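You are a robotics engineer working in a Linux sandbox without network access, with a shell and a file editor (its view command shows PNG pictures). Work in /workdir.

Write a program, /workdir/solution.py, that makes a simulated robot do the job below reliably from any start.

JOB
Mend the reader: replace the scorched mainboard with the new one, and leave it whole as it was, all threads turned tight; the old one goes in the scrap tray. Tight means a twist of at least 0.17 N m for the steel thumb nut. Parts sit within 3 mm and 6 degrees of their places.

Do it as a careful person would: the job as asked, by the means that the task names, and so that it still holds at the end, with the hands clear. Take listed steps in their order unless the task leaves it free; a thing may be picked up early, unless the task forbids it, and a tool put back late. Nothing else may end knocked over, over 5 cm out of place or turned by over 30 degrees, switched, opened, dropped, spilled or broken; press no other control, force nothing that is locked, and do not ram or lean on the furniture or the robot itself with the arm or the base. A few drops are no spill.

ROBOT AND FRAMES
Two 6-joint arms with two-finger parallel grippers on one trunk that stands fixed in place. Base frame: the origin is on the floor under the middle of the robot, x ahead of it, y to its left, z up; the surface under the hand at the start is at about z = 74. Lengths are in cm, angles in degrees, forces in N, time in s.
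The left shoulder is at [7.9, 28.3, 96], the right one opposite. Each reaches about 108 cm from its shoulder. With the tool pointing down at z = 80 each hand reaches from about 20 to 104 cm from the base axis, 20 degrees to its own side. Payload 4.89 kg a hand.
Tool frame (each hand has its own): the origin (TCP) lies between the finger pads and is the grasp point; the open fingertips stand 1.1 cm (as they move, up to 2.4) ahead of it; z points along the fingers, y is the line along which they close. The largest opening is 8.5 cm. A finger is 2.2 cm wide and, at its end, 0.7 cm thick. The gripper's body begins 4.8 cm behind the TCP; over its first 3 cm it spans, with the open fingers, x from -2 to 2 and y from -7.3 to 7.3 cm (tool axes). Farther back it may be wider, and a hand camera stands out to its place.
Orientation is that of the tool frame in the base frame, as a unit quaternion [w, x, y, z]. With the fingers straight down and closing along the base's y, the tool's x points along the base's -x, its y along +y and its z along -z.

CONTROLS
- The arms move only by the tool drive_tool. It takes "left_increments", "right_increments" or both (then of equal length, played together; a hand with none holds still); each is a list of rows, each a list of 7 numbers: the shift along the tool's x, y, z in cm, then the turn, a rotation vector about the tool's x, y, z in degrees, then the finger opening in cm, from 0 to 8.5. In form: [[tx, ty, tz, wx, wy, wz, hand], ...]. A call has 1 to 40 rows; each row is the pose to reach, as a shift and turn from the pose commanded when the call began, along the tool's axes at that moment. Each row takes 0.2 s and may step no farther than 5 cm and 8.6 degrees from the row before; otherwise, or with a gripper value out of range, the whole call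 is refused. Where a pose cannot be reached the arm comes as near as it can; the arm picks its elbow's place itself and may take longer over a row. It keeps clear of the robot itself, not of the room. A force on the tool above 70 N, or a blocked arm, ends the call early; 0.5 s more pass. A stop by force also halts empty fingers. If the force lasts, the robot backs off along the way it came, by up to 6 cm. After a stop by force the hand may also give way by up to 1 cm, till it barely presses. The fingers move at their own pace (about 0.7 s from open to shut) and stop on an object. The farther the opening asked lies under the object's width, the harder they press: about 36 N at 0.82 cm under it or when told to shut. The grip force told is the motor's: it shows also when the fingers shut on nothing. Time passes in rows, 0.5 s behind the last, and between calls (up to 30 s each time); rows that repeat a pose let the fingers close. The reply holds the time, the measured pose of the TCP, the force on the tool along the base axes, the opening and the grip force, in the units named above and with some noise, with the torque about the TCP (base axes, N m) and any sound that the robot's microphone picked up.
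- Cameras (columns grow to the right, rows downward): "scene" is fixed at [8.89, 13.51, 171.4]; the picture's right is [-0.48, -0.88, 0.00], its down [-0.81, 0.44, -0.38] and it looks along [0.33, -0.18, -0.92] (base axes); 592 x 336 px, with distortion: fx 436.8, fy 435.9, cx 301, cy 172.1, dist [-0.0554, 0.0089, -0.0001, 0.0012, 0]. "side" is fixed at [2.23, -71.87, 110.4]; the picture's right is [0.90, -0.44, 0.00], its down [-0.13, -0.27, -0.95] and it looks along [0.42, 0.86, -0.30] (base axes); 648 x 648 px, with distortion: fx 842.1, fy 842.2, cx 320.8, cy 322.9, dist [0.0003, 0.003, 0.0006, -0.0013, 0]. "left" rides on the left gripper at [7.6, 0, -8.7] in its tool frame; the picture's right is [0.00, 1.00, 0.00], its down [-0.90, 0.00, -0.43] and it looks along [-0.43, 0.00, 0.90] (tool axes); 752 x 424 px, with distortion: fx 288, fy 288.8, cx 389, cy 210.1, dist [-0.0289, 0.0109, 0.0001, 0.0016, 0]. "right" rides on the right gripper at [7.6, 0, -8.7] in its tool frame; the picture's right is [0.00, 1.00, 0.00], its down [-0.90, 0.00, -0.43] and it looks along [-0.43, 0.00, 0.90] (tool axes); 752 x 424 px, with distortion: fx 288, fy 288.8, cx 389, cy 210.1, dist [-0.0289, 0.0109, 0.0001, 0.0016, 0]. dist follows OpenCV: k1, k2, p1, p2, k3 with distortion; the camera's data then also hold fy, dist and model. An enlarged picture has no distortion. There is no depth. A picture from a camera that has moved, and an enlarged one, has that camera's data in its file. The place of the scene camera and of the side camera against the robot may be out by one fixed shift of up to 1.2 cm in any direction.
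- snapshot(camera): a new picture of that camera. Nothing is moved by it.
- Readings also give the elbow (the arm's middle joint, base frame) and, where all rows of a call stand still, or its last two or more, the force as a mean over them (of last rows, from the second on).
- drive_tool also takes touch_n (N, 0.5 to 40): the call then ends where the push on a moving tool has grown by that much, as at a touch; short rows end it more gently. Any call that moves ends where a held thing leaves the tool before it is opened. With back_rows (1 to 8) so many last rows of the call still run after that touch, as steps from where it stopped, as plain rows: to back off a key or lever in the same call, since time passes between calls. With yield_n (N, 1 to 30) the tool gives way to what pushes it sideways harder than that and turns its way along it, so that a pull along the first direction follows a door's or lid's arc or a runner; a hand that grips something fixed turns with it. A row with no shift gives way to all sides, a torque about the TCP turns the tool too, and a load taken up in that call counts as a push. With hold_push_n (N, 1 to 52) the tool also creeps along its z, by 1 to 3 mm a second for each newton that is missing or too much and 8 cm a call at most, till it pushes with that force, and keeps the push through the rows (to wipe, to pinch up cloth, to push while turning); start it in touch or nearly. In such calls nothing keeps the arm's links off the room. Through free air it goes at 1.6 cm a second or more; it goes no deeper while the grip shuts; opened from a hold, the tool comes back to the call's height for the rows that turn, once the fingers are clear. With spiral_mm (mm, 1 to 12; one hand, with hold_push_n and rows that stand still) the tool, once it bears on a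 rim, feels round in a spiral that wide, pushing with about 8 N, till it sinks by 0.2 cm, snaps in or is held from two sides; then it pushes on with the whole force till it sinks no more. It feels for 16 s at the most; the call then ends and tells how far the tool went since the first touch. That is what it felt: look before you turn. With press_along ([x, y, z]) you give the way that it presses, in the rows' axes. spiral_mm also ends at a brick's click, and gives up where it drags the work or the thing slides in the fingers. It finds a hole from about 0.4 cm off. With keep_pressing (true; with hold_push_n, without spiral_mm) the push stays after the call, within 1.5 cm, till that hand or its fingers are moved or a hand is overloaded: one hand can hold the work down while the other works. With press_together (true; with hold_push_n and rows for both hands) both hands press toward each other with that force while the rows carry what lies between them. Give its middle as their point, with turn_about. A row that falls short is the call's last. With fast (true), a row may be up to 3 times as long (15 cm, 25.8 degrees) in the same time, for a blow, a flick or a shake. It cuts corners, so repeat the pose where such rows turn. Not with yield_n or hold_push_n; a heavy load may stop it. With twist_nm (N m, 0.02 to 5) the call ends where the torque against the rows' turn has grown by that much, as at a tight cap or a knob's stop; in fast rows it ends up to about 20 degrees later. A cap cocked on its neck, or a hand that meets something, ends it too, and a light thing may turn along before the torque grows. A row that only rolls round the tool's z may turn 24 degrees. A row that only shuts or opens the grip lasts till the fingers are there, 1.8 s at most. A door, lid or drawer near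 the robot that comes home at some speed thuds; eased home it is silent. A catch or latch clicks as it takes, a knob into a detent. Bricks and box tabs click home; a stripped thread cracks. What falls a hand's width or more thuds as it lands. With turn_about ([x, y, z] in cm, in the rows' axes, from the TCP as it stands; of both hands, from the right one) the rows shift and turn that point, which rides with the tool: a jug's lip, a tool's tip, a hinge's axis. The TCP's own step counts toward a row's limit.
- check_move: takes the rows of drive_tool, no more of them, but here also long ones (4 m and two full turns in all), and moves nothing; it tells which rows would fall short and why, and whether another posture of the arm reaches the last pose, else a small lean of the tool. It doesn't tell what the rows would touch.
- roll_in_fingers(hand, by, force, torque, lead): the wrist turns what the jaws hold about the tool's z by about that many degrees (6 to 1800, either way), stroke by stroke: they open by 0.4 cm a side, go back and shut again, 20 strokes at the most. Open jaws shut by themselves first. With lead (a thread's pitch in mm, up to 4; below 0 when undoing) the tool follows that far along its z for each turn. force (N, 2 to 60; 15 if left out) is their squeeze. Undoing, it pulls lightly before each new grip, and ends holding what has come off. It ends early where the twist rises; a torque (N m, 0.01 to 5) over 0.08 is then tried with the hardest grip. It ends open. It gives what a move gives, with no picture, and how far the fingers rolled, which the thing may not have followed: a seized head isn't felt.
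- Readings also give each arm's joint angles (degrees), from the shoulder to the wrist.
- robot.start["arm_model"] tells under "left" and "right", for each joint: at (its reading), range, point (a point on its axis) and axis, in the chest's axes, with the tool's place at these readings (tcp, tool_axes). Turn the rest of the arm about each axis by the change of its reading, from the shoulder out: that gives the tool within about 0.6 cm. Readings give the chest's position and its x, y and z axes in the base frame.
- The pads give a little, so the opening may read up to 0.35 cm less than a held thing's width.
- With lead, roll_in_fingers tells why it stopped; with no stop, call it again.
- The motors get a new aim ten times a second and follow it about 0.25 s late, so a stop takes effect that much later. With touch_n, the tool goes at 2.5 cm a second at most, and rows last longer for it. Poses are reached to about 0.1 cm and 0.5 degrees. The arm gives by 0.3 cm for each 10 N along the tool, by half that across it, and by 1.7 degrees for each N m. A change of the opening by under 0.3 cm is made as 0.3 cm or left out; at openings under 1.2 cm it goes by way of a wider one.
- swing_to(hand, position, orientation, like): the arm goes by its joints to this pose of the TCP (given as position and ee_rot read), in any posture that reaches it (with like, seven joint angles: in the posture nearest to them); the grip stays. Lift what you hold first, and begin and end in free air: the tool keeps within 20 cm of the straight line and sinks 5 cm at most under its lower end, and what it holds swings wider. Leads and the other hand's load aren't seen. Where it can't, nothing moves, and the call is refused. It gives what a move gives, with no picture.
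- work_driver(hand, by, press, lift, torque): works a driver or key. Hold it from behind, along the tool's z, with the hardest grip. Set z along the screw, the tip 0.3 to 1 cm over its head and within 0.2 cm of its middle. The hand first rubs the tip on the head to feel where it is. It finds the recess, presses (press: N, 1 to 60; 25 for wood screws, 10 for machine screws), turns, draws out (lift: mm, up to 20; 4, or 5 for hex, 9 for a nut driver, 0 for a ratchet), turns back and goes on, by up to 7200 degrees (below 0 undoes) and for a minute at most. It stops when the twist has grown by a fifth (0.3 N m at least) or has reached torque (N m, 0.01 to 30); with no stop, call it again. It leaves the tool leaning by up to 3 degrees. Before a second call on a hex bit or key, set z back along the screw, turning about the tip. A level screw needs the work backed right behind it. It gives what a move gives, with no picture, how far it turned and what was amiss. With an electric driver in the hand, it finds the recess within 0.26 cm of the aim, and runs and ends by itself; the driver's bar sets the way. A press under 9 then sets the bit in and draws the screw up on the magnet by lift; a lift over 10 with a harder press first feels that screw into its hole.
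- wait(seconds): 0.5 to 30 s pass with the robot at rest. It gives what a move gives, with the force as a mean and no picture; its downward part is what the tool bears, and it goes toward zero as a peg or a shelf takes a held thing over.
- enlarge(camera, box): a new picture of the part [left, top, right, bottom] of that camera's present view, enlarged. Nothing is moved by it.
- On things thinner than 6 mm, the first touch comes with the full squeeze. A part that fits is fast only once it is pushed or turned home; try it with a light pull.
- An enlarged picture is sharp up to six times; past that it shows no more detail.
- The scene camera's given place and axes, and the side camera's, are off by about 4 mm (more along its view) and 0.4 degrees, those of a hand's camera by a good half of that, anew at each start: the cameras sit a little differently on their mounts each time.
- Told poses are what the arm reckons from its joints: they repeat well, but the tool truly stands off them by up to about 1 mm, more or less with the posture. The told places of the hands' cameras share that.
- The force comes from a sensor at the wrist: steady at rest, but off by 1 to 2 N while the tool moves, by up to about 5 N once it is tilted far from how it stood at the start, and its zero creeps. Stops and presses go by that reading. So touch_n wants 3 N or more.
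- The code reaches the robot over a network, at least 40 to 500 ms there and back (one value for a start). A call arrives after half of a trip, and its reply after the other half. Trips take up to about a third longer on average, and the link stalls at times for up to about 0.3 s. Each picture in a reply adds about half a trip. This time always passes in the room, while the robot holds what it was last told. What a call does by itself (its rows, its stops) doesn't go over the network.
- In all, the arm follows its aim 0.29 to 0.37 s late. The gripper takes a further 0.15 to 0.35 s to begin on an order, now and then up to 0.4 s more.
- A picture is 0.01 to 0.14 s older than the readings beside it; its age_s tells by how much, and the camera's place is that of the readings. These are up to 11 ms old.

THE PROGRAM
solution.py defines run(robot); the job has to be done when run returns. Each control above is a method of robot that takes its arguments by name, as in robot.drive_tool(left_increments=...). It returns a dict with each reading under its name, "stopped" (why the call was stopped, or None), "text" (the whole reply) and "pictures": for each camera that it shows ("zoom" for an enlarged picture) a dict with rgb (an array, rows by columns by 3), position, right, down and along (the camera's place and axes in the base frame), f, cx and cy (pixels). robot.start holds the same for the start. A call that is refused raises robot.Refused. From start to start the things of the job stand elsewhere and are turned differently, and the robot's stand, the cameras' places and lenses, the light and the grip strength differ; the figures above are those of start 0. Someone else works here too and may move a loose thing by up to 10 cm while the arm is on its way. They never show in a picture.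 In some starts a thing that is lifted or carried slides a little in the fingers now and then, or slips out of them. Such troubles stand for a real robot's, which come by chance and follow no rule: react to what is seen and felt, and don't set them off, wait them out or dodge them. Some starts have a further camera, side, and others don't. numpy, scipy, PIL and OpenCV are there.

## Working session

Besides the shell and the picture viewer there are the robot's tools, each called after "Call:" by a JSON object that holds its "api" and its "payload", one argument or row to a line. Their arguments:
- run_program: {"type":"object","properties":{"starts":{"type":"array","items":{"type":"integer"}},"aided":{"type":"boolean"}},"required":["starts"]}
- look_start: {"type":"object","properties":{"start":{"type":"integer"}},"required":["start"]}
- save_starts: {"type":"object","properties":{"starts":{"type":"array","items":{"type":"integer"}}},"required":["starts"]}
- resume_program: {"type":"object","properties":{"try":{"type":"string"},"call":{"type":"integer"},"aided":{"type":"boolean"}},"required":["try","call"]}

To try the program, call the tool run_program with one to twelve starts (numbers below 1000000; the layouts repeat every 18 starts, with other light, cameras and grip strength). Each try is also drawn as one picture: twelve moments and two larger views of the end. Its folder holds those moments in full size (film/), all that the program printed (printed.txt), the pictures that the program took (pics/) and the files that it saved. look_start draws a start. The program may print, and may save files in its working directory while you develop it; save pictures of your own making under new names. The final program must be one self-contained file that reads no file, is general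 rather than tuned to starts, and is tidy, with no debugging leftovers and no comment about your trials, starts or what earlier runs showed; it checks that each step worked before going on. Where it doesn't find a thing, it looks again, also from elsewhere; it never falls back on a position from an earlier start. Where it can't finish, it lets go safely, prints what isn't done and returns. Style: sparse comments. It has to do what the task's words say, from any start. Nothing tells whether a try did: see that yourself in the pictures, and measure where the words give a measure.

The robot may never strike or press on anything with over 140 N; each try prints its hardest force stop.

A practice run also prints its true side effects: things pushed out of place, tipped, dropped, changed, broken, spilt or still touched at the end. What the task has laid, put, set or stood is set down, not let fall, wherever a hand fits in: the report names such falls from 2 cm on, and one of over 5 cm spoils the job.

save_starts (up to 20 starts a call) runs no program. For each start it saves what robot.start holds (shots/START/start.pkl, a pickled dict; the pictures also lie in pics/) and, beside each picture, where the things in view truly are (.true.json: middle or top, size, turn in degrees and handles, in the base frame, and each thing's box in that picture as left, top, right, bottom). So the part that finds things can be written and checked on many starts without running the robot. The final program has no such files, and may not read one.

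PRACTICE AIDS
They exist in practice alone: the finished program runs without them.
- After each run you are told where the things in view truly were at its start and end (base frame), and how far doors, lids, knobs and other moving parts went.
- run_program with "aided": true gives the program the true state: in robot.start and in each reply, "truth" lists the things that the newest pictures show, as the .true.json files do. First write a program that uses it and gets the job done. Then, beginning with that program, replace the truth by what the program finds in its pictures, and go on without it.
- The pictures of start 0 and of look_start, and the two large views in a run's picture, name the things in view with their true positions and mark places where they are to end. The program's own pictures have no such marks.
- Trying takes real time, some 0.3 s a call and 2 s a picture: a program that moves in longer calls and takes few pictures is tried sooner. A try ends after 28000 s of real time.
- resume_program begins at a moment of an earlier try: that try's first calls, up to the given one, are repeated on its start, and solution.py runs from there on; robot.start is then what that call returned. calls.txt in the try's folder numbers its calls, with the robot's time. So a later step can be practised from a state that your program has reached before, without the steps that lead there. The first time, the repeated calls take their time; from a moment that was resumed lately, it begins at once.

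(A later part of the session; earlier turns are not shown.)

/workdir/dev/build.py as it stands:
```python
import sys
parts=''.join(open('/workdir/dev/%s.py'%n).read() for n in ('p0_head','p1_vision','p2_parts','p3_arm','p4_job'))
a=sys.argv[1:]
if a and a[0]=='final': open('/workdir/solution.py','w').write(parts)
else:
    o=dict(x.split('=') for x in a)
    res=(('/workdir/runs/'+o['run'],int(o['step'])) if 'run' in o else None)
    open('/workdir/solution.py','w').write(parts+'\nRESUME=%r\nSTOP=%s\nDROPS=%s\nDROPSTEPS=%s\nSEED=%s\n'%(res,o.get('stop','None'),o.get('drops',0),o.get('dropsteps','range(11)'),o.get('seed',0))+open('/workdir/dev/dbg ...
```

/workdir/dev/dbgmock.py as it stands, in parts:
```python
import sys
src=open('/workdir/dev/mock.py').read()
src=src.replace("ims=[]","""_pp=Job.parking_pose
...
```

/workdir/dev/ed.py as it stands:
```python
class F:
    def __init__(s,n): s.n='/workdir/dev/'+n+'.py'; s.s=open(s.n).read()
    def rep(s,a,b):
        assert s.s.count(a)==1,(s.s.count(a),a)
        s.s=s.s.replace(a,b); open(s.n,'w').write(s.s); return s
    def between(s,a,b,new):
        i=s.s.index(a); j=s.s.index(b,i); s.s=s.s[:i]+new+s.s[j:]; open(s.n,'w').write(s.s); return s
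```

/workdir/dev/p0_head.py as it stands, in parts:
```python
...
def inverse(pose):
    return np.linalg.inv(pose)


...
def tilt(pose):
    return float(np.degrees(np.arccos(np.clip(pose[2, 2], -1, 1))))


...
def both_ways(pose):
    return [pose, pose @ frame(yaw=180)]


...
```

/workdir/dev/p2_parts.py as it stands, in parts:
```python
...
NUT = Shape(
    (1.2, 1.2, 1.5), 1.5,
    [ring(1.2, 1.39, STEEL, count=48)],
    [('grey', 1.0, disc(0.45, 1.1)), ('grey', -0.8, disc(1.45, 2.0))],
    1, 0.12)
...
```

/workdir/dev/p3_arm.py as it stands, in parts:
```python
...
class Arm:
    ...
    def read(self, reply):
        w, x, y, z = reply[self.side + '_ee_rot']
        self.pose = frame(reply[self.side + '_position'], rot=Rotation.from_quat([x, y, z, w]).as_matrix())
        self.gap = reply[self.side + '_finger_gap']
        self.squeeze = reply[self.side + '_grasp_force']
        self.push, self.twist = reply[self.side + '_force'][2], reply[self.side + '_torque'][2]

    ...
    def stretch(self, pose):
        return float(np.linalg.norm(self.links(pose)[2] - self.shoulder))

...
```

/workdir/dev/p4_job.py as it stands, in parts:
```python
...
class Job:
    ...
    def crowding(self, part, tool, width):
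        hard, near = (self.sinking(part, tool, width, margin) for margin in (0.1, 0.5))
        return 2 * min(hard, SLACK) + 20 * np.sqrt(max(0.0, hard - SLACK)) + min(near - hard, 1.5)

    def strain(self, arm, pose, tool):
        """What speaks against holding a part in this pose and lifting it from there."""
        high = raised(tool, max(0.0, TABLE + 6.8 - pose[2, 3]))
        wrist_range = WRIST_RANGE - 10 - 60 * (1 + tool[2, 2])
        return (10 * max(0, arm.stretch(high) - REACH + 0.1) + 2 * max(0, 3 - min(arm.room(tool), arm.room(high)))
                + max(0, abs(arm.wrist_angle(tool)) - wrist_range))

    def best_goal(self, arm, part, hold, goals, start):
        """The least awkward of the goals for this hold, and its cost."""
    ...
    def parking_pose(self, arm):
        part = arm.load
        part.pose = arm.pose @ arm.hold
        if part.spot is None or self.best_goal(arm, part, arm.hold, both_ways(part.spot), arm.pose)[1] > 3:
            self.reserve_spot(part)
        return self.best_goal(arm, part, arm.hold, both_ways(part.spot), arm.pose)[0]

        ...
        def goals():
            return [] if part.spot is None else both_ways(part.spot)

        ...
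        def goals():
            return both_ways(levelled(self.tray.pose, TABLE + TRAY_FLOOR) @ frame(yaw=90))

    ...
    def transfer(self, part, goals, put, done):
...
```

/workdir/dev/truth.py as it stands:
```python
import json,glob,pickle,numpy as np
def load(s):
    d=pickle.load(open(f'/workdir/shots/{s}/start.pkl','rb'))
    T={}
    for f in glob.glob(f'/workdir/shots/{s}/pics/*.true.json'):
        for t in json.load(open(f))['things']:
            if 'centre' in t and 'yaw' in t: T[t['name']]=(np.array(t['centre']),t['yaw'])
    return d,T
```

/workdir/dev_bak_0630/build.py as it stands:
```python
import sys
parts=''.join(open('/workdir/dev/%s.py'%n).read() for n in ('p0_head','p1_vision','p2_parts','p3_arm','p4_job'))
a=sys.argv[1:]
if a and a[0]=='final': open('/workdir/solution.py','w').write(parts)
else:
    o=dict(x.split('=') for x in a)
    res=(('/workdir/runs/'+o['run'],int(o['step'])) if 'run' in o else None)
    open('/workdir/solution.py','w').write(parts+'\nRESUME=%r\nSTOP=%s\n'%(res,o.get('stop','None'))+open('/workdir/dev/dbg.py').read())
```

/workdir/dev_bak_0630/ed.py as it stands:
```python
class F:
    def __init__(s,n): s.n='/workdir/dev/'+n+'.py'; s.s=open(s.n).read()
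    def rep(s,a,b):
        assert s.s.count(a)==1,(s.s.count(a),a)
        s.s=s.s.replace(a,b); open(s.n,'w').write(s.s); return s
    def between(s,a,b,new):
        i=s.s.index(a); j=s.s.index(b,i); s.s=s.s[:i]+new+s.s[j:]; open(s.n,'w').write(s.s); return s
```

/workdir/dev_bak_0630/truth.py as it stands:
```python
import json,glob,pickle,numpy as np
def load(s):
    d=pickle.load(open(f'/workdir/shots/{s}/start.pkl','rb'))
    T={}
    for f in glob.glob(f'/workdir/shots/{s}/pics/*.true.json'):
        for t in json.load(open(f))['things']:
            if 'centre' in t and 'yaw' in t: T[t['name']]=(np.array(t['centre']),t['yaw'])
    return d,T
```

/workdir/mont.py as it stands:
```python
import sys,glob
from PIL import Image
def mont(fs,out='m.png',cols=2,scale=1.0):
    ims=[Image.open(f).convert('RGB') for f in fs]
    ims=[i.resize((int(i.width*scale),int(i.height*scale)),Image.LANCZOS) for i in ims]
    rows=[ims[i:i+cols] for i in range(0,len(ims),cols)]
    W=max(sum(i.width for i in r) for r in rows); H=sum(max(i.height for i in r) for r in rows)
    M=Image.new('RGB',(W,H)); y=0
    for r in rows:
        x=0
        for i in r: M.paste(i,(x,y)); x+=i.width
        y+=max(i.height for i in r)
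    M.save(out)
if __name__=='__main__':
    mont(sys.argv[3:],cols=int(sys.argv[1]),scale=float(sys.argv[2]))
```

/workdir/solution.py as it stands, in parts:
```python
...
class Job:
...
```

```bash
cd /workdir/dev; cat > t11.py <<'E'
import sys
src=open('/workdir/dev/mock.py').read()
src=src.replace("ims=[]","""_ch=Job.choose
def ch(s,part,goals,arms):
    a,g=_ch(s,part,goals,arms)
    if part.shape is NUT and len(arms)==2 and goals:
        print(part.name,part.pose[:3,3].round(1),'goal',goals[0][:3,3].round(1))
        for arm in arms:
            a2,g2=_ch(s,part,goals,[arm]); print('  ',arm.side,'stretch %.1f'%arm.stretch(g2.tool),'tilt',180-tilt(g2.tool),'strain %.1f'%s.strain(arm,g2.pose,g2.tool),'goal %.1f'%s.best_goal(arm,part,inverse(g2.tool)@g2.pose,goals,g2.tool)[1],'crowd',s.crowding(part,g2.tool,g2.width))
    return a,g
Job.choose=ch
ims=[]""")
exec(src)
E
python t11.py 15
```

```text
first thumb nut [87.4  7.1 78. ] goal [76. -7. 74.]
   left stretch 78.1 tilt 0.0 strain 0.0 goal 0.1 crowd 0.0
   right stretch 84.6 tilt 0.0 strain 38.7 goal 0.0 crowd 0.0
second thumb nut [86.4 -5.1 78. ] goal [92. 24. 74.]
   left stretch 82.7 tilt 0.0 strain 19.3 goal 0.0 crowd 0.0
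   right stretch 78.0 tilt 0.0 strain 0.0 goal 172.1 crowd 0.0
Trying again: the second thumb nut is out of reach.
second thumb nut [86.4 -5.1 78. ] goal [92. 24. 74.]
   left stretch 82.7 tilt 0.0 strain 19.3 goal 0.0 crowd 0.0
   right stretch 78.0 tilt 0.0 strain 0.0 goal 172.1 crowd 0.0
Trying again: the second thumb nut is out of reach.
second thumb nut [86.4 -5.1 78. ] goal [92. 24. 74.]
   left stretch 82.7 tilt 0.0 strain 19.3 goal 0.0 crowd 0.0
   right stretch 78.0 tilt 0.0 strain 0.0 goal 172.1 crowd 0.0
Trying again: the second thumb nut is out of reach.
second thumb nut [86.4 -5.1 78. ] goal [92. 24. 74.]
   left stretch 82.7 tilt 0.0 strain 19.3 goal 0.0 crowd 0.0
   right stretch 78.0 tilt 0.0 strain 0.0 goal 172.1 crowd 0.0
Trying again: the second thumb nut is out of reach.
second thumb nut [86.4 -5.1 78. ] goal [92. 24. 74.]
   left stretch 82.7 tilt 0.0 strain 19.3 goal 0.0 crowd 0.0
   right stretch 78.0 tilt 0.0 strain 0.0 goal 172.1 crowd 0.0
Trying again: the second thumb nut is out of reach.
second thumb nut [86.4 -5.1 78. ] goal [92. 24. 74.]
   left stretch 82.7 tilt 0.0 strain 19.3 goal 0.0 crowd 0.0
   right stretch 78.0 tilt 0.0 strain 0.0 goal 172.1 crowd 0.0
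Trying again: the second thumb nut is out of reach.
second thumb nut [86.4 -5.1 78. ] goal [92. 24. 74.]
   left stretch 82.7 tilt 0.0 strain 19.3 goal 0.0 crowd 0.0
   right stretch 78.0 tilt 0.0 strain 0.0 goal 172.1 crowd 0.0
Trying again: the second thumb nut is out of reach.
second thumb nut [86.4 -5.1 78. ] goal [92. 24. 74.]
   left stretch 82.7 tilt 0.0 strain 19.3 goal 0.0 crowd 0.0
   right stretch 78.0 tilt 0.0 strain 0.0 goal 172.1 crowd 0.0
Trying again: the second thumb nut is out of reach.
second thumb nut [86.4 -5.1 78. ] goal [92. 24. 74.]
   left stretch 82.7 tilt 0.0 strain 19.3 goal 0.0 crowd 0.0
   right stretch 78.0 tilt 0.0 strain 0.0 goal 172.1 crowd 0.0
Trying again: the second thumb nut is out of reach.
second thumb nut [86.4 -5.1 78. ] goal [92. 24. 74.]
   left stretch 82.7 tilt 0.0 strain 19.3 goal 0.0 crowd 0.0
   right stretch 78.0 tilt 0.0 strain 0.0 goal 172.1 crowd 0.0
FAIL take off the second thumb nut the second thumb nut is out of reach
15 clock 141 room 4.3 stretch 81.1 w 160 cpu 17 nut:l0
```

```bash
cd /workdir/dev; python - <<'E'
from ed import F
F('p4_job').rep("""        def goals():
            return [] if part.spot is None else both_ways(part.spot)

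        def put(arm):
            goal = self.parking_pose(arm)""","""        def put(arm):
            goal = self.parking_pose(arm)""").rep("""        self.transfer(part, goals, put, done)
        part.spot = None""","""        self.transfer(part, list, put, done)
        part.spot = None""")
E
time (python mock.py 0 1 2 3 4 5 6 7 8 > m1.txt & python mock.py 9 10 11 12 13 14 15 16 17 > m2.txt; wait); cat m1.txt m2.txt
```

```text
0 clock 613 room 2.8 stretch 70.5 w 160 cpu 11 nut:l0 nut:l0 cov:l0 bar:l0 boa:r0 boa:r0 bar:l0 cov:l0 nut:l0 nut:l0 nut:l0 nut:l0
1 clock 614 room 2.6 stretch 69.3 w 160 cpu 11 nut:l0 nut:l0 cov:l0 bar:l0 boa:r0 boa:r0 bar:l0 cov:l0 nut:l0 nut:l0 nut:l0 nut:l0
2 clock 607 room 3.8 stretch 65.4 w 160 cpu 11 nut:l0 nut:l0 cov:l0 bar:l0 boa:r0 boa:r0 bar:l0 cov:l0 nut:l0 nut:l0 nut:l0 nut:l0
3 clock 617 room 1.7 stretch 73.4 w 160 cpu 11 nut:l0 nut:l0 cov:l0 bar:l0 boa:r0 boa:r0 bar:l0 cov:l0 nut:l0 nut:l0 nut:l0 nut:l0
4 clock 606 room 3.5 stretch 60.3 w 160 cpu 11 nut:l0 nut:l0 cov:l0 bar:l0 boa:r0 boa:r0 bar:l0 cov:l0 nut:l0 nut:l0 nut:l0 nut:l0
5 clock 602 room 2.5 stretch 56.4 w 160 cpu 11 nut:l0 nut:l0 cov:l0 bar:l0 boa:r0 boa:r0 bar:l0 cov:l0 nut:l0 nut:l0 nut:l0 nut:l0
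6 clock 609 room 1.7 stretch 77.4 w 160 cpu 11 nut:l0 nut:l0 cov:l0 bar:l0 boa:r0 boa:r0 bar:l0 cov:l0 nut:l0 nut:l0 nut:l0 nut:l0
7 clock 619 room 3.6 stretch 72.1 w 160 cpu 11 nut:l0 nut:l0 cov:l0 bar:l0 boa:r0 boa:r0 bar:l0 cov:l0 nut:l0 nut:l0 nut:l0 nut:l0
8 clock 608 room 3.4 stretch 74.8 w 160 cpu 10 nut:l0 nut:l0 cov:l0 bar:l0 boa:r0 boa:r0 bar:l0 cov:l0 nut:l0 nut:l0 nut:l0 nut:l0
9 clock 628 room 2.8 stretch 73.0 w 161 cpu 11 nut:l0 nut:l0 cov:l0 bar:l0 boa:r0 boa:r0 bar:l0 cov:l0 nut:l0 nut:l0 nut:l0 nut:l0
10 clock 611 room 4.3 stretch 74.3 w 160 cpu 11 nut:l0 nut:l0 cov:l0 bar:l0 boa:r0 boa:r0 bar:l0 cov:l0 nut:l0 nut:l0 nut:l0 nut:l0
11 clock 631 room 1.6 stretch 81.1 w 160 cpu 11 nut:l0 nut:l0 cov:l0 bar:l0 boa:r0 boa:r16 bar:l0 cov:l0 nut:l0 nut:l0 nut:l0 nut:l0
12 clock 611 room 0.3 stretch 63.9 w 160 cpu 11 nut:l0 nut:l0 cov:l0 bar:l0 boa:r0 boa:r0 bar:l0 cov:l0 nut:l0 nut:l0 nut:l0 nut:l0
13 clock 616 room 1.0 stretch 69.4 w 160 cpu 11 nut:l0 nut:l0 cov:l0 bar:l0 boa:r0 boa:r0 bar:l0 cov:l0 nut:l0 nut:l0 nut:l0 nut:l0
14 clock 608 room 3.5 stretch 72.8 w 160 cpu 11 nut:l0 nut:l0 cov:l0 bar:l0 boa:r0 boa:r0 bar:l0 cov:l0 nut:l0 nut:l0 nut:l0 nut:l0
15 clock 635 room 4.3 stretch 81.2 w 160 cpu 12 nut:l0 nut:r0 cov:l0 bar:l0 boa:r0 boa:r0 bar:l0 cov:l0 nut:l0 nut:l0 nut:l12 nut:r0
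16 clock 613 room 2.8 stretch 71.2 w 160 cpu 11 nut:l0 nut:l0 cov:l0 bar:l0 boa:r0 boa:r0 bar:l0 cov:l0 nut:l0 nut:l0 nut:l0 nut:l0
17 clock 612 room 1.3 stretch 79.8 w 160 cpu 10 nut:l0 nut:l0 cov:l0 bar:l0 boa:r0 boa:r0 bar:l0 cov:l0 nut:l0 nut:l0 nut:l0 nut:l0
real	1m38.701s
user	3m9.922s
sys	0m3.787s
```

```bash
cd /workdir/dev; python build.py; ls /workdir/runs
```

```text
002_start0
003_start0
004_start0
005_start0
006_start0
007_start0
008_start0
009_start0
010_start0
011_start0
014_start1
015_start1
016_start1
017_start1
018_start56
018_start65
019_start4
```

Call:
{"api": "run_program", "payload": {
  "starts": [65,69,63,70,66,71]
}}

```text
start 65: the program ran to its end; ended at 848 s after 371 calls; force stops 0; side effects: none; picture: runs/020_start65/film.png
truly, at the start (base frame, cm): reader housing middle [77.8, 0.9, 76.7], turned -123.0 degrees; mainboard middle [98.6, -20.1, 75.9], turned -16.0 degrees; yellow cover middle [78.2, 1.5, 77.8], turned -123.0 degrees; steel thumb nut middle [81.4, 6.6, 78.8], turned -123.0 degrees; steel thumb nut middle [74.9, -3.7, 78.8], turned -123.0 degrees; scrap tray top [76.0, -20.3, 74.4], turned -90.0 degrees; scrap tray middle [76.0, -20.3, 75.3], turned -90.0 degrees; leaflet middle [103.4, 12.7, 87.3], turned -86.0 degrees
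truly, at the end (base frame, cm): reader housing middle [77.6, 1.0, 76.7], turned -122.0 degrees; mainboard middle [78.0, 1.5, 76.1], turned -32.0 degrees; white clamp bar middle [78.0, 1.5, 77.1], turned -122.0 degrees; yellow cover middle [77.9, 1.5, 77.8], turned -122.0 degrees; steel thumb nut middle [81.2, 6.7, 78.8], turned -29.0 degrees; steel thumb nut middle [74.7, -3.7, 78.8], turned -34.0 degrees; scorched mainboard middle [76.0, -20.3, 74.9], turned -90.0 degrees; scrap tray top [76.0, -20.3, 74.4], turned -90.0 degrees; spray bottle middle [43.0, -68.0, 93.5], turned -110.0 degrees; scrap tray middle [76.0, -20.3, 75.3], turned -90.0 degrees
step 0 find the parts call 0 clock 0.0
step 1 take off the first thumb nut call 6 clock 14.9
step 2 take off the second thumb nut call 51 clock 139.1
step 3 take off the cover call 90 clock 250.7
step 4 take off the clamp bar call 109 clock 289.3
step 5 put the scorched board in the scrap tray call 129 clock 325.3
step 6 fit the new board call 161 clock 393.0
Trying again: the right arm has no free way.
step 7 fit the clamp bar call 192 clock 458.5
step 8 fit the cover call 218 clock 510.9
step 9 screw the first thumb nut tight call 238 clock 551.2
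step 10 screw the second thumb nut tight call 299 clock 688.8
The reader is mended: new board in, both nuts tight, the old board in the scrap tray.
calls 371 clock 847.9 cpu 25

start 69: the program ran to its end; ended at 108 s after 54 calls; force stops 0; side effects: none; picture: runs/020_start69/film.png
truly, at the start (base frame, cm): reader housing middle [86.9, 0.3, 76.7], turned -95.0 degrees; mainboard middle [87.8, -19.6, 75.9], turned 10.0 degrees; yellow cover middle [86.9, 1.0, 77.8], turned -95.0 degrees; steel thumb nut middle [87.5, 7.1, 78.8], turned -95.0 degrees; steel thumb nut middle [86.3, -5.1, 78.8], turned -95.0 degrees; scrap tray top [76.0, -20.3, 74.4], turned -90.0 degrees; scrap tray middle [76.0, -20.3, 75.3], turned -90.0 degrees; spray bottle trigger middle [44.2, -64.6, 102.5], turned to -0.0 degrees (shut 0.0, open 20.0); spare rest middle [87.8, -19.6, 74.7], turned -80.0 degrees; spray bottle middle [43.0, -68.0, 93.5], turned -110.0 degrees
truly, at the end (base frame, cm): reader housing middle [86.9, 0.3, 76.7], turned -95.0 degrees; mainboard middle [87.8, -19.6, 75.9], turned 10.0 degrees; yellow cover middle [86.9, 1.0, 77.8], turned -95.0 degrees; steel thumb nut middle [87.5, 7.1, 78.8], turned -95.0 degrees; steel thumb nut middle [86.3, -5.1, 78.8], turned -95.0 degrees; scrap tray top [76.0, -20.3, 74.4], turned -90.0 degrees; spray bottle trigger middle [44.2, -64.6, 102.5], turned to -0.0 degrees (shut 0.0, open 20.0); spray bottle middle [43.0, -68.0, 93.5], turned -110.0 degrees; scrap tray middle [76.0, -20.3, 75.3], turned -90.0 degrees
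truly, parts that move: spray bottle trigger turns from 0 (shut) to 20 (open) degrees: -0 at the start, -0 to -0 on the way, -0 at the end
step 0 find the parts call 0 clock 0.0
Trying again: there is no free place for the cover.
Trying again: there is no free place for the cover.
Trying again: there is no free place for the cover.
Trying again: there is no free place for the cover.
Trying again: there is no free place for the cover.
Trying again: there is no free place for the cover.
Trying again: there is no free place for the cover.
Trying again: there is no free place for the cover.
Trying again: there is no free place for the cover.
Stopped, as there is no free place for the cover. Not done: find the parts; take off the first thumb nut; take off the second thumb nut; take off the cover; take off the clamp bar; put the scorched board in the scrap tray; fit the new board; fit the clamp bar; fit the cover; screw the first thumb nut tight; screw the second thumb nut tight.
calls 54 clock 107.4 cpu 77

start 63: the program ran to its end; ended at 2811 s after 1333 calls; force stops 0; side effects: none; picture: runs/020_start63/film.png
truly, at the start (base frame, cm): reader housing middle [60.9, 12.8, 76.7], turned -102.0 degrees; mainboard middle [84.5, -14.4, 75.9], turned 28.0 degrees; yellow cover middle [61.0, 13.5, 77.8], turned -102.0 degrees; steel thumb nut middle [62.3, 19.4, 78.8], turned -102.0 degrees; steel thumb nut middle [59.8, 7.5, 78.8], turned -102.0 degrees; scrap tray top [56.0, -20.3, 74.4], turned -90.0 degrees; scrap tray middle [56.0, -20.3, 75.3], turned -90.0 degrees; leaflet middle [85.0, 15.0, 87.3], turned -77.0 degrees; spare rest middle [84.5, -14.4, 74.7], turned -62.0 degrees
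truly, at the end (base frame, cm): reader housing middle [61.0, 12.6, 76.7], turned -101.0 degrees; mainboard middle [61.2, 13.3, 76.1], turned -11.0 degrees; yellow cover middle [61.2, 13.2, 77.8], turned -101.0 degrees; steel thumb nut middle [51.0, -1.0, 74.7], turned -27.0 degrees; steel thumb nut middle [54.5, 30.7, 75.0], turned 14.0 degrees; scorched mainboard middle [55.9, -20.4, 74.9], turned -90.0 degrees; scrap tray top [56.0, -20.3, 74.4], turned -90.0 degrees; scrap tray middle [56.0, -20.3, 75.3], turned -90.0 degrees; spray bottle trigger middle [24.2, -64.6, 102.5], turned to -0.0 degrees (shut 0.0, open 20.0)
truly, parts that move: spray bottle trigger turns from 0 (shut) to 20 (open) degrees: -0 at the start, -0 to -0 on the way, -0 at the end
fingers did not get hold of the first thumb nut.
Trying again: the fingers did not get hold of the first thumb nut.
Trying again: the fingers did not get hold of the first thumb nut.
Trying again: the fingers did not get hold of the first thumb nut.
Trying again: the fingers did not get hold of the first thumb nut.
Trying again: the fingers did not get hold of the first thumb nut.
Trying again: the fingers did not get hold of the first thumb nut.
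Trying again: the fingers did not get hold of the first thumb nut.
Trying again: the fingers did not get hold of the first thumb nut.
Trying again: the fingers did not get hold of the first thumb nut.
Trying again: the fingers did not get hold of the first thumb nut.
Trying again: the fingers did not get hold of the first thumb nut.
Trying again: the fingers did not get hold of the first thumb nut.
Trying again: the fingers did not get hold of the first thumb nut.
Trying again: the fingers did not get hold of the first thumb nut.
Trying again: the fingers did not get hold of the first thumb nut.
Trying again: the fingers did not get hold of the first thumb nut.
Trying again: the fingers did not get hold of the first thumb nut.
Trying again: the fingers did not get hold of the first thumb nut.
Trying again: the fingers did not get hold of the first thumb nut.
Trying again: the fingers did not get hold of the first thumb nut.
Trying again: the fingers did not get hold of the first thumb nut.
Trying again: the fingers did not get hold of the first thumb nut.
Trying again: the fingers did not get hold of the first thumb nut.
Trying again: the fingers did not get hold of the first thumb nut.
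Trying again: the fingers did not get hold of the first thumb nut.
Trying again: the fingers did not get hold of the first thumb nut.
Trying again: the fingers did not get hold of the first thumb nut.
Trying again: the fingers did not get hold of the first thumb nut.
Trying again: the fingers did not get hold of the first thumb nut.
Trying again: the fingers did not get hold of the first thumb nut.
Trying again: the fingers did not get hold of the first thumb nut.
Trying again: the fingers did not get hold of the first thumb nut.
Trying again: the fingers did not get hold of the first thumb nut.
Trying again: the fingers did not get hold of the first thumb nut.
Stopped, as the fingers did not get hold of the first thumb nut. Not done: screw the first thumb nut tight; screw the second thumb nut tight.
calls 1333 clock 2810.5 cpu 60

start 70: the program ran to its end; ended at 313 s after 122 calls; force stops 0; side effects: rd nut0 is still touched; picture: runs/020_start70/film.png
truly, at the start (base frame, cm): reader housing middle [50.1, 10.9, 76.7], turned -83.0 degrees; mainboard middle [51.5, -9.6, 75.9], turned -22.0 degrees; yellow cover middle [50.0, 11.6, 77.8], turned -83.0 degrees; steel thumb nut middle [49.3, 17.6, 78.8], turned -83.0 degrees; steel thumb nut middle [50.7, 5.5, 78.8], turned -83.0 degrees; scrap tray top [34.5, -0.4, 74.4], turned -91.0 degrees; leaflet middle [70.5, 0.6, 87.3], turned -84.0 degrees; spare rest middle [51.5, -9.6, 74.7], turned -112.0 degrees
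truly, at the end (base frame, cm): reader housing middle [50.2, 10.8, 76.7], turned -83.0 degrees; mainboard middle [51.5, -9.6, 75.9], turned -22.0 degrees; yellow cover middle [50.1, 11.4, 77.8], turned -83.0 degrees; steel thumb nut middle [51.0, -21.7, 80.7], turned -24.0 degrees; steel thumb nut middle [38.0, 15.0, 74.7], turned 6.0 degrees; scrap tray top [34.5, -0.4, 74.4], turned -91.0 degrees; spare rest middle [51.5, -9.6, 74.7], turned -112.0 degrees; scrap tray middle [34.5, -0.4, 75.3], turned -91.0 degrees; leaflet middle [70.5, 0.6, 87.3], turned -84.0 degrees
step 0 find the parts call 0 clock 0.0
step 1 take off the first thumb nut call 6 clock 16.7
step 2 take off the second thumb nut call 51 clock 156.2
Trying again: the left arm fell short.
Trying again: the left arm fell short.
Trying again: the left arm fell short.
Trying again: the left arm fell short.
Trying again: the left arm fell short.
Trying again: the left arm fell short.
Trying again: the left arm fell short.
Trying again: the left arm fell short.
Trying again: the left arm fell short.
Stopped, as the left arm fell short. Not done: take off the second thumb nut; take off the cover; take off the clamp bar; put the scorched board in the scrap tray; fit the new board; fit the clamp bar; fit the cover; screw the first thumb nut tight; screw the second thumb nut tight.
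While clearing the left hand: the left arm fell short.
While clearing the left hand: the left arm fell short.
While clearing the left hand: the left arm fell short.
calls 122 clock 313.1 cpu 11

start 66: the program ran to its end; ended at 816 s after 364 calls; force stops 0; side effects: none; picture: runs/020_start66/film.png
truly, at the start (base frame, cm): reader housing middle [52.0, 12.4, 76.7], turned -111.0 degrees; mainboard middle [65.4, -8.4, 75.9], turned 12.0 degrees; yellow cover middle [52.3, 13.0, 77.8], turned -111.0 degrees; steel thumb nut middle [54.4, 18.7, 78.8], turned -111.0 degrees; steel thumb nut middle [50.1, 7.3, 78.8], turned -111.0 degrees; scrap tray top [49.7, -13.9, 74.4], turned 92.0 degrees; spare rest middle [65.4, -8.4, 74.7], turned -78.0 degrees; scrap tray middle [49.7, -13.9, 75.3], turned 92.0 degrees; leaflet middle [84.5, 2.9, 87.3], turned -79.0 degrees
truly, at the end (base frame, cm): reader housing middle [51.8, 12.7, 76.7], turned -111.0 degrees; mainboard middle [52.1, 13.3, 76.1], turned -21.0 degrees; white clamp bar middle [52.0, 13.3, 77.1], turned -111.0 degrees; yellow cover middle [52.0, 13.3, 77.8], turned -111.0 degrees; steel thumb nut middle [54.2, 19.0, 78.8], turned -23.0 degrees; steel thumb nut middle [49.8, 7.6, 78.8], turned -28.0 degrees; scorched mainboard middle [49.7, -13.8, 74.9], turned -87.0 degrees; scrap tray top [49.7, -13.9, 74.4], turned 92.0 degrees; scrap tray middle [49.7, -13.9, 75.3], turned 92.0 degrees; spare rest middle [65.4, -8.4, 74.7], turned -78.0 degrees
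step 0 find the parts call 0 clock 0.0
step 1 take off the first thumb nut call 6 clock 16.1
step 2 take off the second thumb nut call 51 clock 136.3
step 3 take off the cover call 90 clock 240.1
step 4 take off the clamp bar call 108 clock 275.7
step 5 put the scorched board in the scrap tray call 128 clock 309.2
step 6 fit the new board call 159 clock 371.9
step 7 fit the clamp bar call 182 clock 416.8
step 8 fit the cover call 208 clock 469.2
Trying again: the cover is no longer where it was.
step 9 screw the first thumb nut tight call 240 clock 525.4
step 10 screw the second thumb nut tight call 299 clock 663.2
The reader is mended: new board in, both nuts tight, the old board in the scrap tray.
calls 364 clock 816.1 cpu 22

start 71: the program ran to its end; ended at 841 s after 380 calls; force stops 0; side effects: none; picture: runs/020_start71/film.png
truly, at the start (base frame, cm): reader housing middle [70.8, 17.2, 76.7], turned -93.0 degrees; mainboard middle [77.3, -10.2, 75.9], turned -26.0 degrees; yellow cover middle [70.8, 17.8, 77.8], turned -93.0 degrees; steel thumb nut middle [71.2, 23.9, 78.8], turned -93.0 degrees; steel thumb nut middle [70.5, 11.7, 78.8], turned -93.0 degrees; scrap tray top [61.0, -20.3, 74.4], turned -90.0 degrees; scrap tray middle [61.0, -20.3, 75.3], turned -90.0 degrees; spare rest middle [77.3, -10.2, 74.7], turned -116.0 degrees
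truly, at the end (base frame, cm): reader housing middle [71.2, 17.9, 76.7], turned -93.0 degrees; mainboard middle [71.3, 18.5, 76.1], turned -3.0 degrees; white clamp bar middle [71.2, 18.6, 77.1], turned -94.0 degrees; yellow cover middle [71.3, 18.6, 77.8], turned -93.0 degrees; steel thumb nut middle [71.6, 24.6, 78.8], turned 6.0 degrees; steel thumb nut middle [70.9, 12.4, 78.8], turned -27.0 degrees; scorched mainboard middle [61.0, -20.3, 74.9], turned 90.0 degrees; scrap tray top [61.0, -20.3, 74.4], turned -90.0 degrees; scrap tray middle [61.0, -20.3, 75.3], turned -90.0 degrees
step 0 find the parts call 0 clock 0.0
step 1 take off the first thumb nut call 6 clock 15.1
step 2 take off the second thumb nut call 51 clock 137.3
step 3 take off the cover call 90 clock 242.7
step 4 take off the clamp bar call 108 clock 278.6
step 5 put the scorched board in the scrap tray call 128 clock 314.3
step 6 fit the new board call 162 clock 380.9
step 7 fit the clamp bar call 190 clock 436.8
step 8 fit the cover call 216 clock 488.4
step 9 screw the first thumb nut tight call 236 clock 528.8
step 10 screw the second thumb nut tight call 300 clock 675.7
The reader is mended: new board in, both nuts tight, the old board in the scrap tray.
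calls 380 clock 841.0 cpu 22
```

```bash
cd /workdir/runs; head -40 020_start69/log.txt | cut -c1-200; ls 020_start69 020_start69/pics | head -40; echo; grep -v "refine\|choose" 020_start70/log.txt | sed -n '/===== 2/,$p' | cut -c1-190 | sed -n '28,90p'
```

```text
[   0    0.0] ===== 0 find the parts
[   0    0.0] survey
[   1    3.8]     l 11  [ 39.97  40.02 102.01] w-20 t0.1 gap 8.52 0.1 F [-0.3, 0.1, -0.1] T [-0.01, -0.03, -0.01]  
[   2    6.8]     r 11  [ 42.05 -26.99 102.  ] w-3 t0.0 gap 8.52 0.1 F [0.1, -0.3, -0.3] T [0.06, -0.01, 0.02]  
[   5    6.8]       search (44, 42) 76.0 (87.00 1.20 76.00 y84.0 t0.0) 0.77
[   5    6.8]       search (44, 42) 76.0 (87.00 1.20 76.00 y84.0 t0.0) 0.77
[   5    6.8]       search (44, 42) 74.0 (76.20 -19.95 74.00 y90.0 t0.0) 0.77
[   5    6.8]       search (44, 42) 74.0 (76.20 -19.95 74.00 y90.0 t0.0) 0.74
[   5    6.8]       search (44, 42) 75.4 (87.60 -19.20 75.40 y-78.0 t0.0) 0.64
[   5    6.8]       search (44, 42) 75.4 (87.60 -19.20 75.40 y-78.0 t0.0) 0.63
[   5    6.8]    -> leaflet (52.70 -44.70 74.00 y-42.0 t0.0) ('cover', '(87.00 1.20 76.00 y84.0 t0.0)') ('scrap tray', '(76.20 -19.95 74.00 y90.0 t0.0)') ('new board', '(87.60 -19.20 75.40 y-78.0 t0.0
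[   5    6.8] reserve_spot cover
[   5    6.8] choose cover  
[   5    6.8]    -> left  [87.    1.2  80.44] w12 t0 width 4.80 cost 0.0 crowd 0.0 sink 0.00 stretch 80.2 room 29.7
[   5    6.8] choose cover  
[   5    6.8]    -> left  [87.    1.2  80.44] w12 t0 width 4.80 cost 0.0 crowd 0.0 sink 0.00 stretch 80.2 room 29.7
[   5    6.8] choose cover  
[   5    6.8]    -> left  [87.    1.2  80.44] w12 t0 width 4.80 cost 0.0 crowd 0.0 sink 0.00 stretch 80.2 room 29.7
[   5    6.8] choose cover  
[   5    6.8]    -> left  [87.    1.2  80.44] w12 t0 width 4.80 cost 0.0 crowd 0.0 sink 0.00 stretch 80.2 room 29.7
[   5    6.8] choose cover  
[   5    6.8]    -> left  [87.    1.2  80.44] w12 t0 width 4.80 cost 0.0 crowd 0.0 sink 0.00 stretch 80.2 room 29.7
[   5    6.8] choose cover  
[   5    6.8]    -> left  [87.    1.2  80.44] w12 t0 width 4.80 cost 0.0 crowd 0.0 sink 0.00 stretch 80.2 room 29.7
[   5    6.8] choose cover  
[   5    6.8]    -> left  [87.    1.2  80.44] w12 t0 width 4.80 cost 0.0 crowd 0.0 sink 0.00 stretch 80.2 room 29.7
[   5    6.8] choose cover  
[   5    6.8]    -> left  [87.    1.2  80.44] w12 t0 width 4.80 cost 0.0 crowd 0.0 sink 0.00 stretch 80.2 room 29.7
[   5    6.8] TROUBLE in reserve_spot there is no free place for the cover
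[   5    6.8] withdraw
[   6   14.7]     l 1  [ 39.98  40.01 102.  ] w-20 t0.0 gap 8.52 0.1 F [0.3, -0.2, 0.0] T [0.04, 0.04, -0.01]  
[   7   15.7]     r 1  [ 42.06 -26.99 102.  ] w-3 t0.0 gap 8.52 0.1 F [0.2, -0.1, -0.4] T [0.02, 0.01, 0.02]  
[   7   15.7] survey
[  10   15.7]       search (44, 42) 76.0 (87.00 1.20 76.00 y84.0 t0.0) 0.77
[  10   15.7]       search (44, 42) 76.0 (87.00 1.20 76.00 y84.0 t0.0) 0.77
[  10   15.7]       search (44, 42) 74.0 (76.20 -19.95 74.00 y90.0 t0.0) 0.77
[  10   15.7]       search (44, 42) 74.0 (76.20 -19.95 74.00 y90.0 t0.0) 0.76
[  10   15.7]       search (44, 42) 75.4 (87.60 -19.20 75.40 y-78.0 t0.0) 0.64
[  10   15.7]       search (44, 42) 75.4 (87.60 -19.20 75.40 y-78.0 t0.0) 0.64
[  10   15.7]    -> leaflet (53.00 -45.00 74.00 y-42.0 t0.0) ('cover', '(87.00 1.20 76.00 y84.0 t0.0)') ('scrap tray', '(76.20 -19.95 74.00 y90.0 t0.0)') ('new board', '(87.60 -19.20 75.40 y-78.0 t0.0
020_start69:
calls.txt
film
film.png
log.txt
pics
printed.txt
solution.py

020_start69/pics:
000_left.json
000_left.png
000_right.json
000_right.png
000_scene.json
000_scene.png
000_side.json
000_side.png
004_scene.json
004_scene.png
005_left.json
005_left.png
006_right.json
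006_right.png
010_scene.json
010_scene.png
011_left.json
011_left.png
012_right.json
012_right.png
016_scene.json
016_scene.png
017_left.json
017_left.png
018_right.json
018_right.png
022_scene.json
022_scene.png
023_left.json
023_left.png

[  67  212.3]     l 17  [49.41 17.46 81.11] w-160 t0.2 gap 2.4 40.1 F [0.1, -0.6, 0.4] T [0.1, 0.03, 0.01]  
[  68  216.2]     l 14  [49.42 17.44 81.2 ] w160 t0.2 gap 2.4 40.4 F [-0.2, -0.6, 0.1] T [0.17, -0.03, -0.05]  
[  69  222.7]     l 17  [49.42 17.44 81.3 ] w-159 t0.1 gap 2.4 40.1 F [2.5, -0.9, 0.2] T [0.29, -0.02, 0.02]  
[  70  226.6]     l 14  [49.4  17.43 81.38] w160 t0.1 gap 2.36 40.0 F [-0.4, -0.7, 0.4] T [0.24, -0.19, -0.03]  
[  71  233.3]     l 17  [49.41 17.44 81.4 ] w-160 t0.3 gap 2.32 40.0 F [-0.1, -0.8, 0.3] T [0.14, 0.01, 0.01]  
[  72  237.2]     l 14  [49.41 17.44 81.49] w160 t0.2 gap 2.32 39.9 F [0.0, -0.9, 0.1] T [0.13, 0.0, -0.02]  
[  73  238.9]     l 6 {'touch_n': 3} [49.4  17.44 81.49] w160 t0.2 gap 2.32 39.7 F [-0.8, -0.7, -0.3] T [0.16, 0.03, 0.01] stopped in row 4 (left hand): the force on the tool changed by as m
[  74  245.4]     l 17  [49.42 17.45 81.45] w-160 t0.1 gap 2.4 40.3 F [-0.5, -0.6, 0.3] T [0.09, -0.06, -0.01]  
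[  75  249.3]     l 14  [49.41 17.46 81.52] w160 t0.3 gap 2.4 40.2 F [0.1, -0.4, -0.1] T [0.06, 0.01, -0.02]  
[  76  251.6]     l 6 {'touch_n': 3} [49.4  17.46 82.03] w160 t0.3 gap 2.4 40.3 F [-0.5, -0.8, -0.6] T [0.11, -0.05, -0.04]  
[  77  253.4]     l 4 {'touch_n': 7} [49.36 17.45 83.26] w160 t0.3 gap 2.4 40.2 F [-0.1, -0.8, -0.2] T [0.12, 0.0, -0.01]  
[  78  257.8]     l 16  [ 50.85 -19.72  83.1 ] w136 t0.2 gap 2.4 40.2 F [-0.6, -0.6, -0.5] T [0.1, -0.04, -0.01]  
[  78  257.8] gauge left
[  79  257.8]    -> hold change [-0.07 -0.03  0.01] [0. 0. 0.]
[  80  257.8] set_down left 
[  81  260.9]     l 6  [ 51.1  -22.09  83.22] w137 t0.5 gap 2.4 40.4 F [-0.4, -0.2, 0.0] T [0.04, -0.04, -0.01]  
[  81  260.9] TROUBLE in set_down the left arm fell short
[  81  260.9] withdraw
[  82  262.1]     l 1  [ 51.1  -22.08  83.23] w137 t0.5 gap 2.4 40.1 F [-0.2, 0.0, -0.5] T [0.01, -0.02, -0.01]  
[  83  263.4]     r 1  [ 41.98 -27.   102.  ] w-3 t0.3 gap 8.53 0.0 F [0.0, -0.3, -0.3] T [0.04, 0.0, 0.01]  
[  84  265.2]     l 3  [ 50.8  -19.7   83.22] w136 t0.4 gap 2.4 40.7 F [-0.5, -1.0, -0.3] T [0.14, -0.08, 0.01]  
[  84  265.2] gauge left
[  85  265.2]    -> hold change [ 0.23 -0.22  0.48] [-0.  0.  0.]
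[  86  265.2] set_down left 
[  87  267.9]     l 4  [ 50.94 -21.83  82.91] w137 t0.4 gap 2.4 40.4 F [-0.1, -0.5, 0.1] T [0.08, 0.04, -0.01]  
[  87  267.9] TROUBLE in set_down the left arm fell short
[  87  267.9] withdraw
[  88  269.2]     l 1  [ 50.95 -21.83  82.92] w137 t0.4 gap 2.4 40.6 F [-0.2, -0.6, 0.0] T [0.09, 0.03, -0.01]  
[  89  270.5]     r 1  [ 41.98 -26.98 101.99] w-3 t0.3 gap 8.53 0.2 F [0.3, -0.1, -0.2] T [0.01, 0.04, 0.01]  
[  89  270.5] lay_aside left
[  89  270.5] set_down left 
[  90  271.9]     l 3  [ 50.95 -21.83  82.92] w137 t0.4 gap 2.4 40.0 F [-0.1, -0.7, 0.1] T [0.11, 0.04, -0.01]  
[  90  271.9] TROUBLE in set_down the left arm fell short
[  90  271.9] TROUBLE in lay_aside the left arm fell short
[  90  271.9] withdraw
[  91  273.1]     l 1  [ 50.95 -21.83  82.92] w137 t0.4 gap 2.4 40.2 F [-0.1, -0.4, 0.1] T [0.07, 0.04, -0.01]  
[  92  274.4]     r 1  [ 41.98 -26.98 101.99] w-3 t0.3 gap 8.53 0.2 F [0.3, -0.1, -0.7] T [0.02, 0.05, 0.01]  
[  92  274.4] lay_aside left
[  92  274.4] set_down left 
[  93  275.7]     l 3  [ 50.95 -21.83  82.92] w137 t0.4 gap 2.4 40.1 F [-0.2, -0.7, 0.0] T [0.1, 0.02, -0.01]  
[  93  275.7] TROUBLE in set_down the left arm fell short
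[  93  275.7] TROUBLE in lay_aside the left arm fell short
[  93  275.7] withdraw
[  94  277.0]     l 1  [ 50.95 -21.83  82.92] w137 t0.4 gap 2.4 40.2 F [-0.1, -0.5, -0.1] T [0.08, 0.04, -0.01]  
[  95  278.3]     r 1  [ 41.98 -26.98 101.99] w-3 t0.3 gap 8.53 0.0 F [0.5, -0.4, -0.3] T [0.06, 0.08, 0.01]  
[  95  278.3] lay_aside left
[  95  278.3] set_down left 
[  96  279.6]     l 3  [ 50.95 -21.83  82.92] w137 t0.4 gap 2.4 40.2 F [-0.3, -0.6, 0.0] T [0.09, 0.01, -0.01]  
[  96  279.6] TROUBLE in set_down the left arm fell short
[  96  279.6] TROUBLE in lay_aside the left arm fell short
[  96  279.6] withdraw
[  97  280.9]     l 1  [ 50.95 -21.83  82.92] w137 t0.4 gap 2.4 40.2 F [-0.1, -0.6, 0.0] T [0.09, 0.04, -0.01]  
[  98  282.1]     r 1  [ 41.98 -26.98 101.99] w-3 t0.3 gap 8.53 0.1 F [0.2, -0.2, -0.6] T [0.02, 0.04, 0.01]  
[  98  282.1] lay_aside left
[  98  282.1] set_down left 
[  99  283.4]     l 3  [ 50.95 -21.83  82.92] w137 t0.4 gap 2.4 39.7 F [-0.3, -0.5, 0.3] T [0.08, 0.02, -0.02]  
[  99  283.4] TROUBLE in set_down the left arm fell short
[  99  283.4] TROUBLE in lay_aside the left arm fell short
[  99  283.4] withdraw
[ 100  284.7]     l 1  [ 50.95 -21.83  82.92] w137 t0.4 gap 2.4 40.1 F [-0.3, -0.5, 0.0] T [0.08, 0.02, -0.01]  
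[ 101  286.0]     r 1  [ 41.98 -26.98 101.99] w-3 t0.3 gap 8.53 0.0 F [0.2, 0.1, -0.1] T [-0.01, 0.03, 0.0]  
[ 101  286.0] lay_aside left
[ 101  286.0] set_down left 
```

```bash
cd /workdir; python mont.py 2 0.8 runs/020_start69/pics/004_scene.png runs/020_start69/pics/005_left.png runs/020_start69/pics/006_right.png runs/020_start69/pics/000_side.png; grep -n "stop\|short" runs/020_start70/calls.txt | head -5 | cut -c1-300; sed -n 80,84p runs/020_start70/calls.txt | cut -c1-400
```

```text
80 258.8 s snapshot
81 260.9 s drive_tool
82 262.1 s drive_tool
83 263.4 s drive_tool
84 265.2 s drive_tool
```

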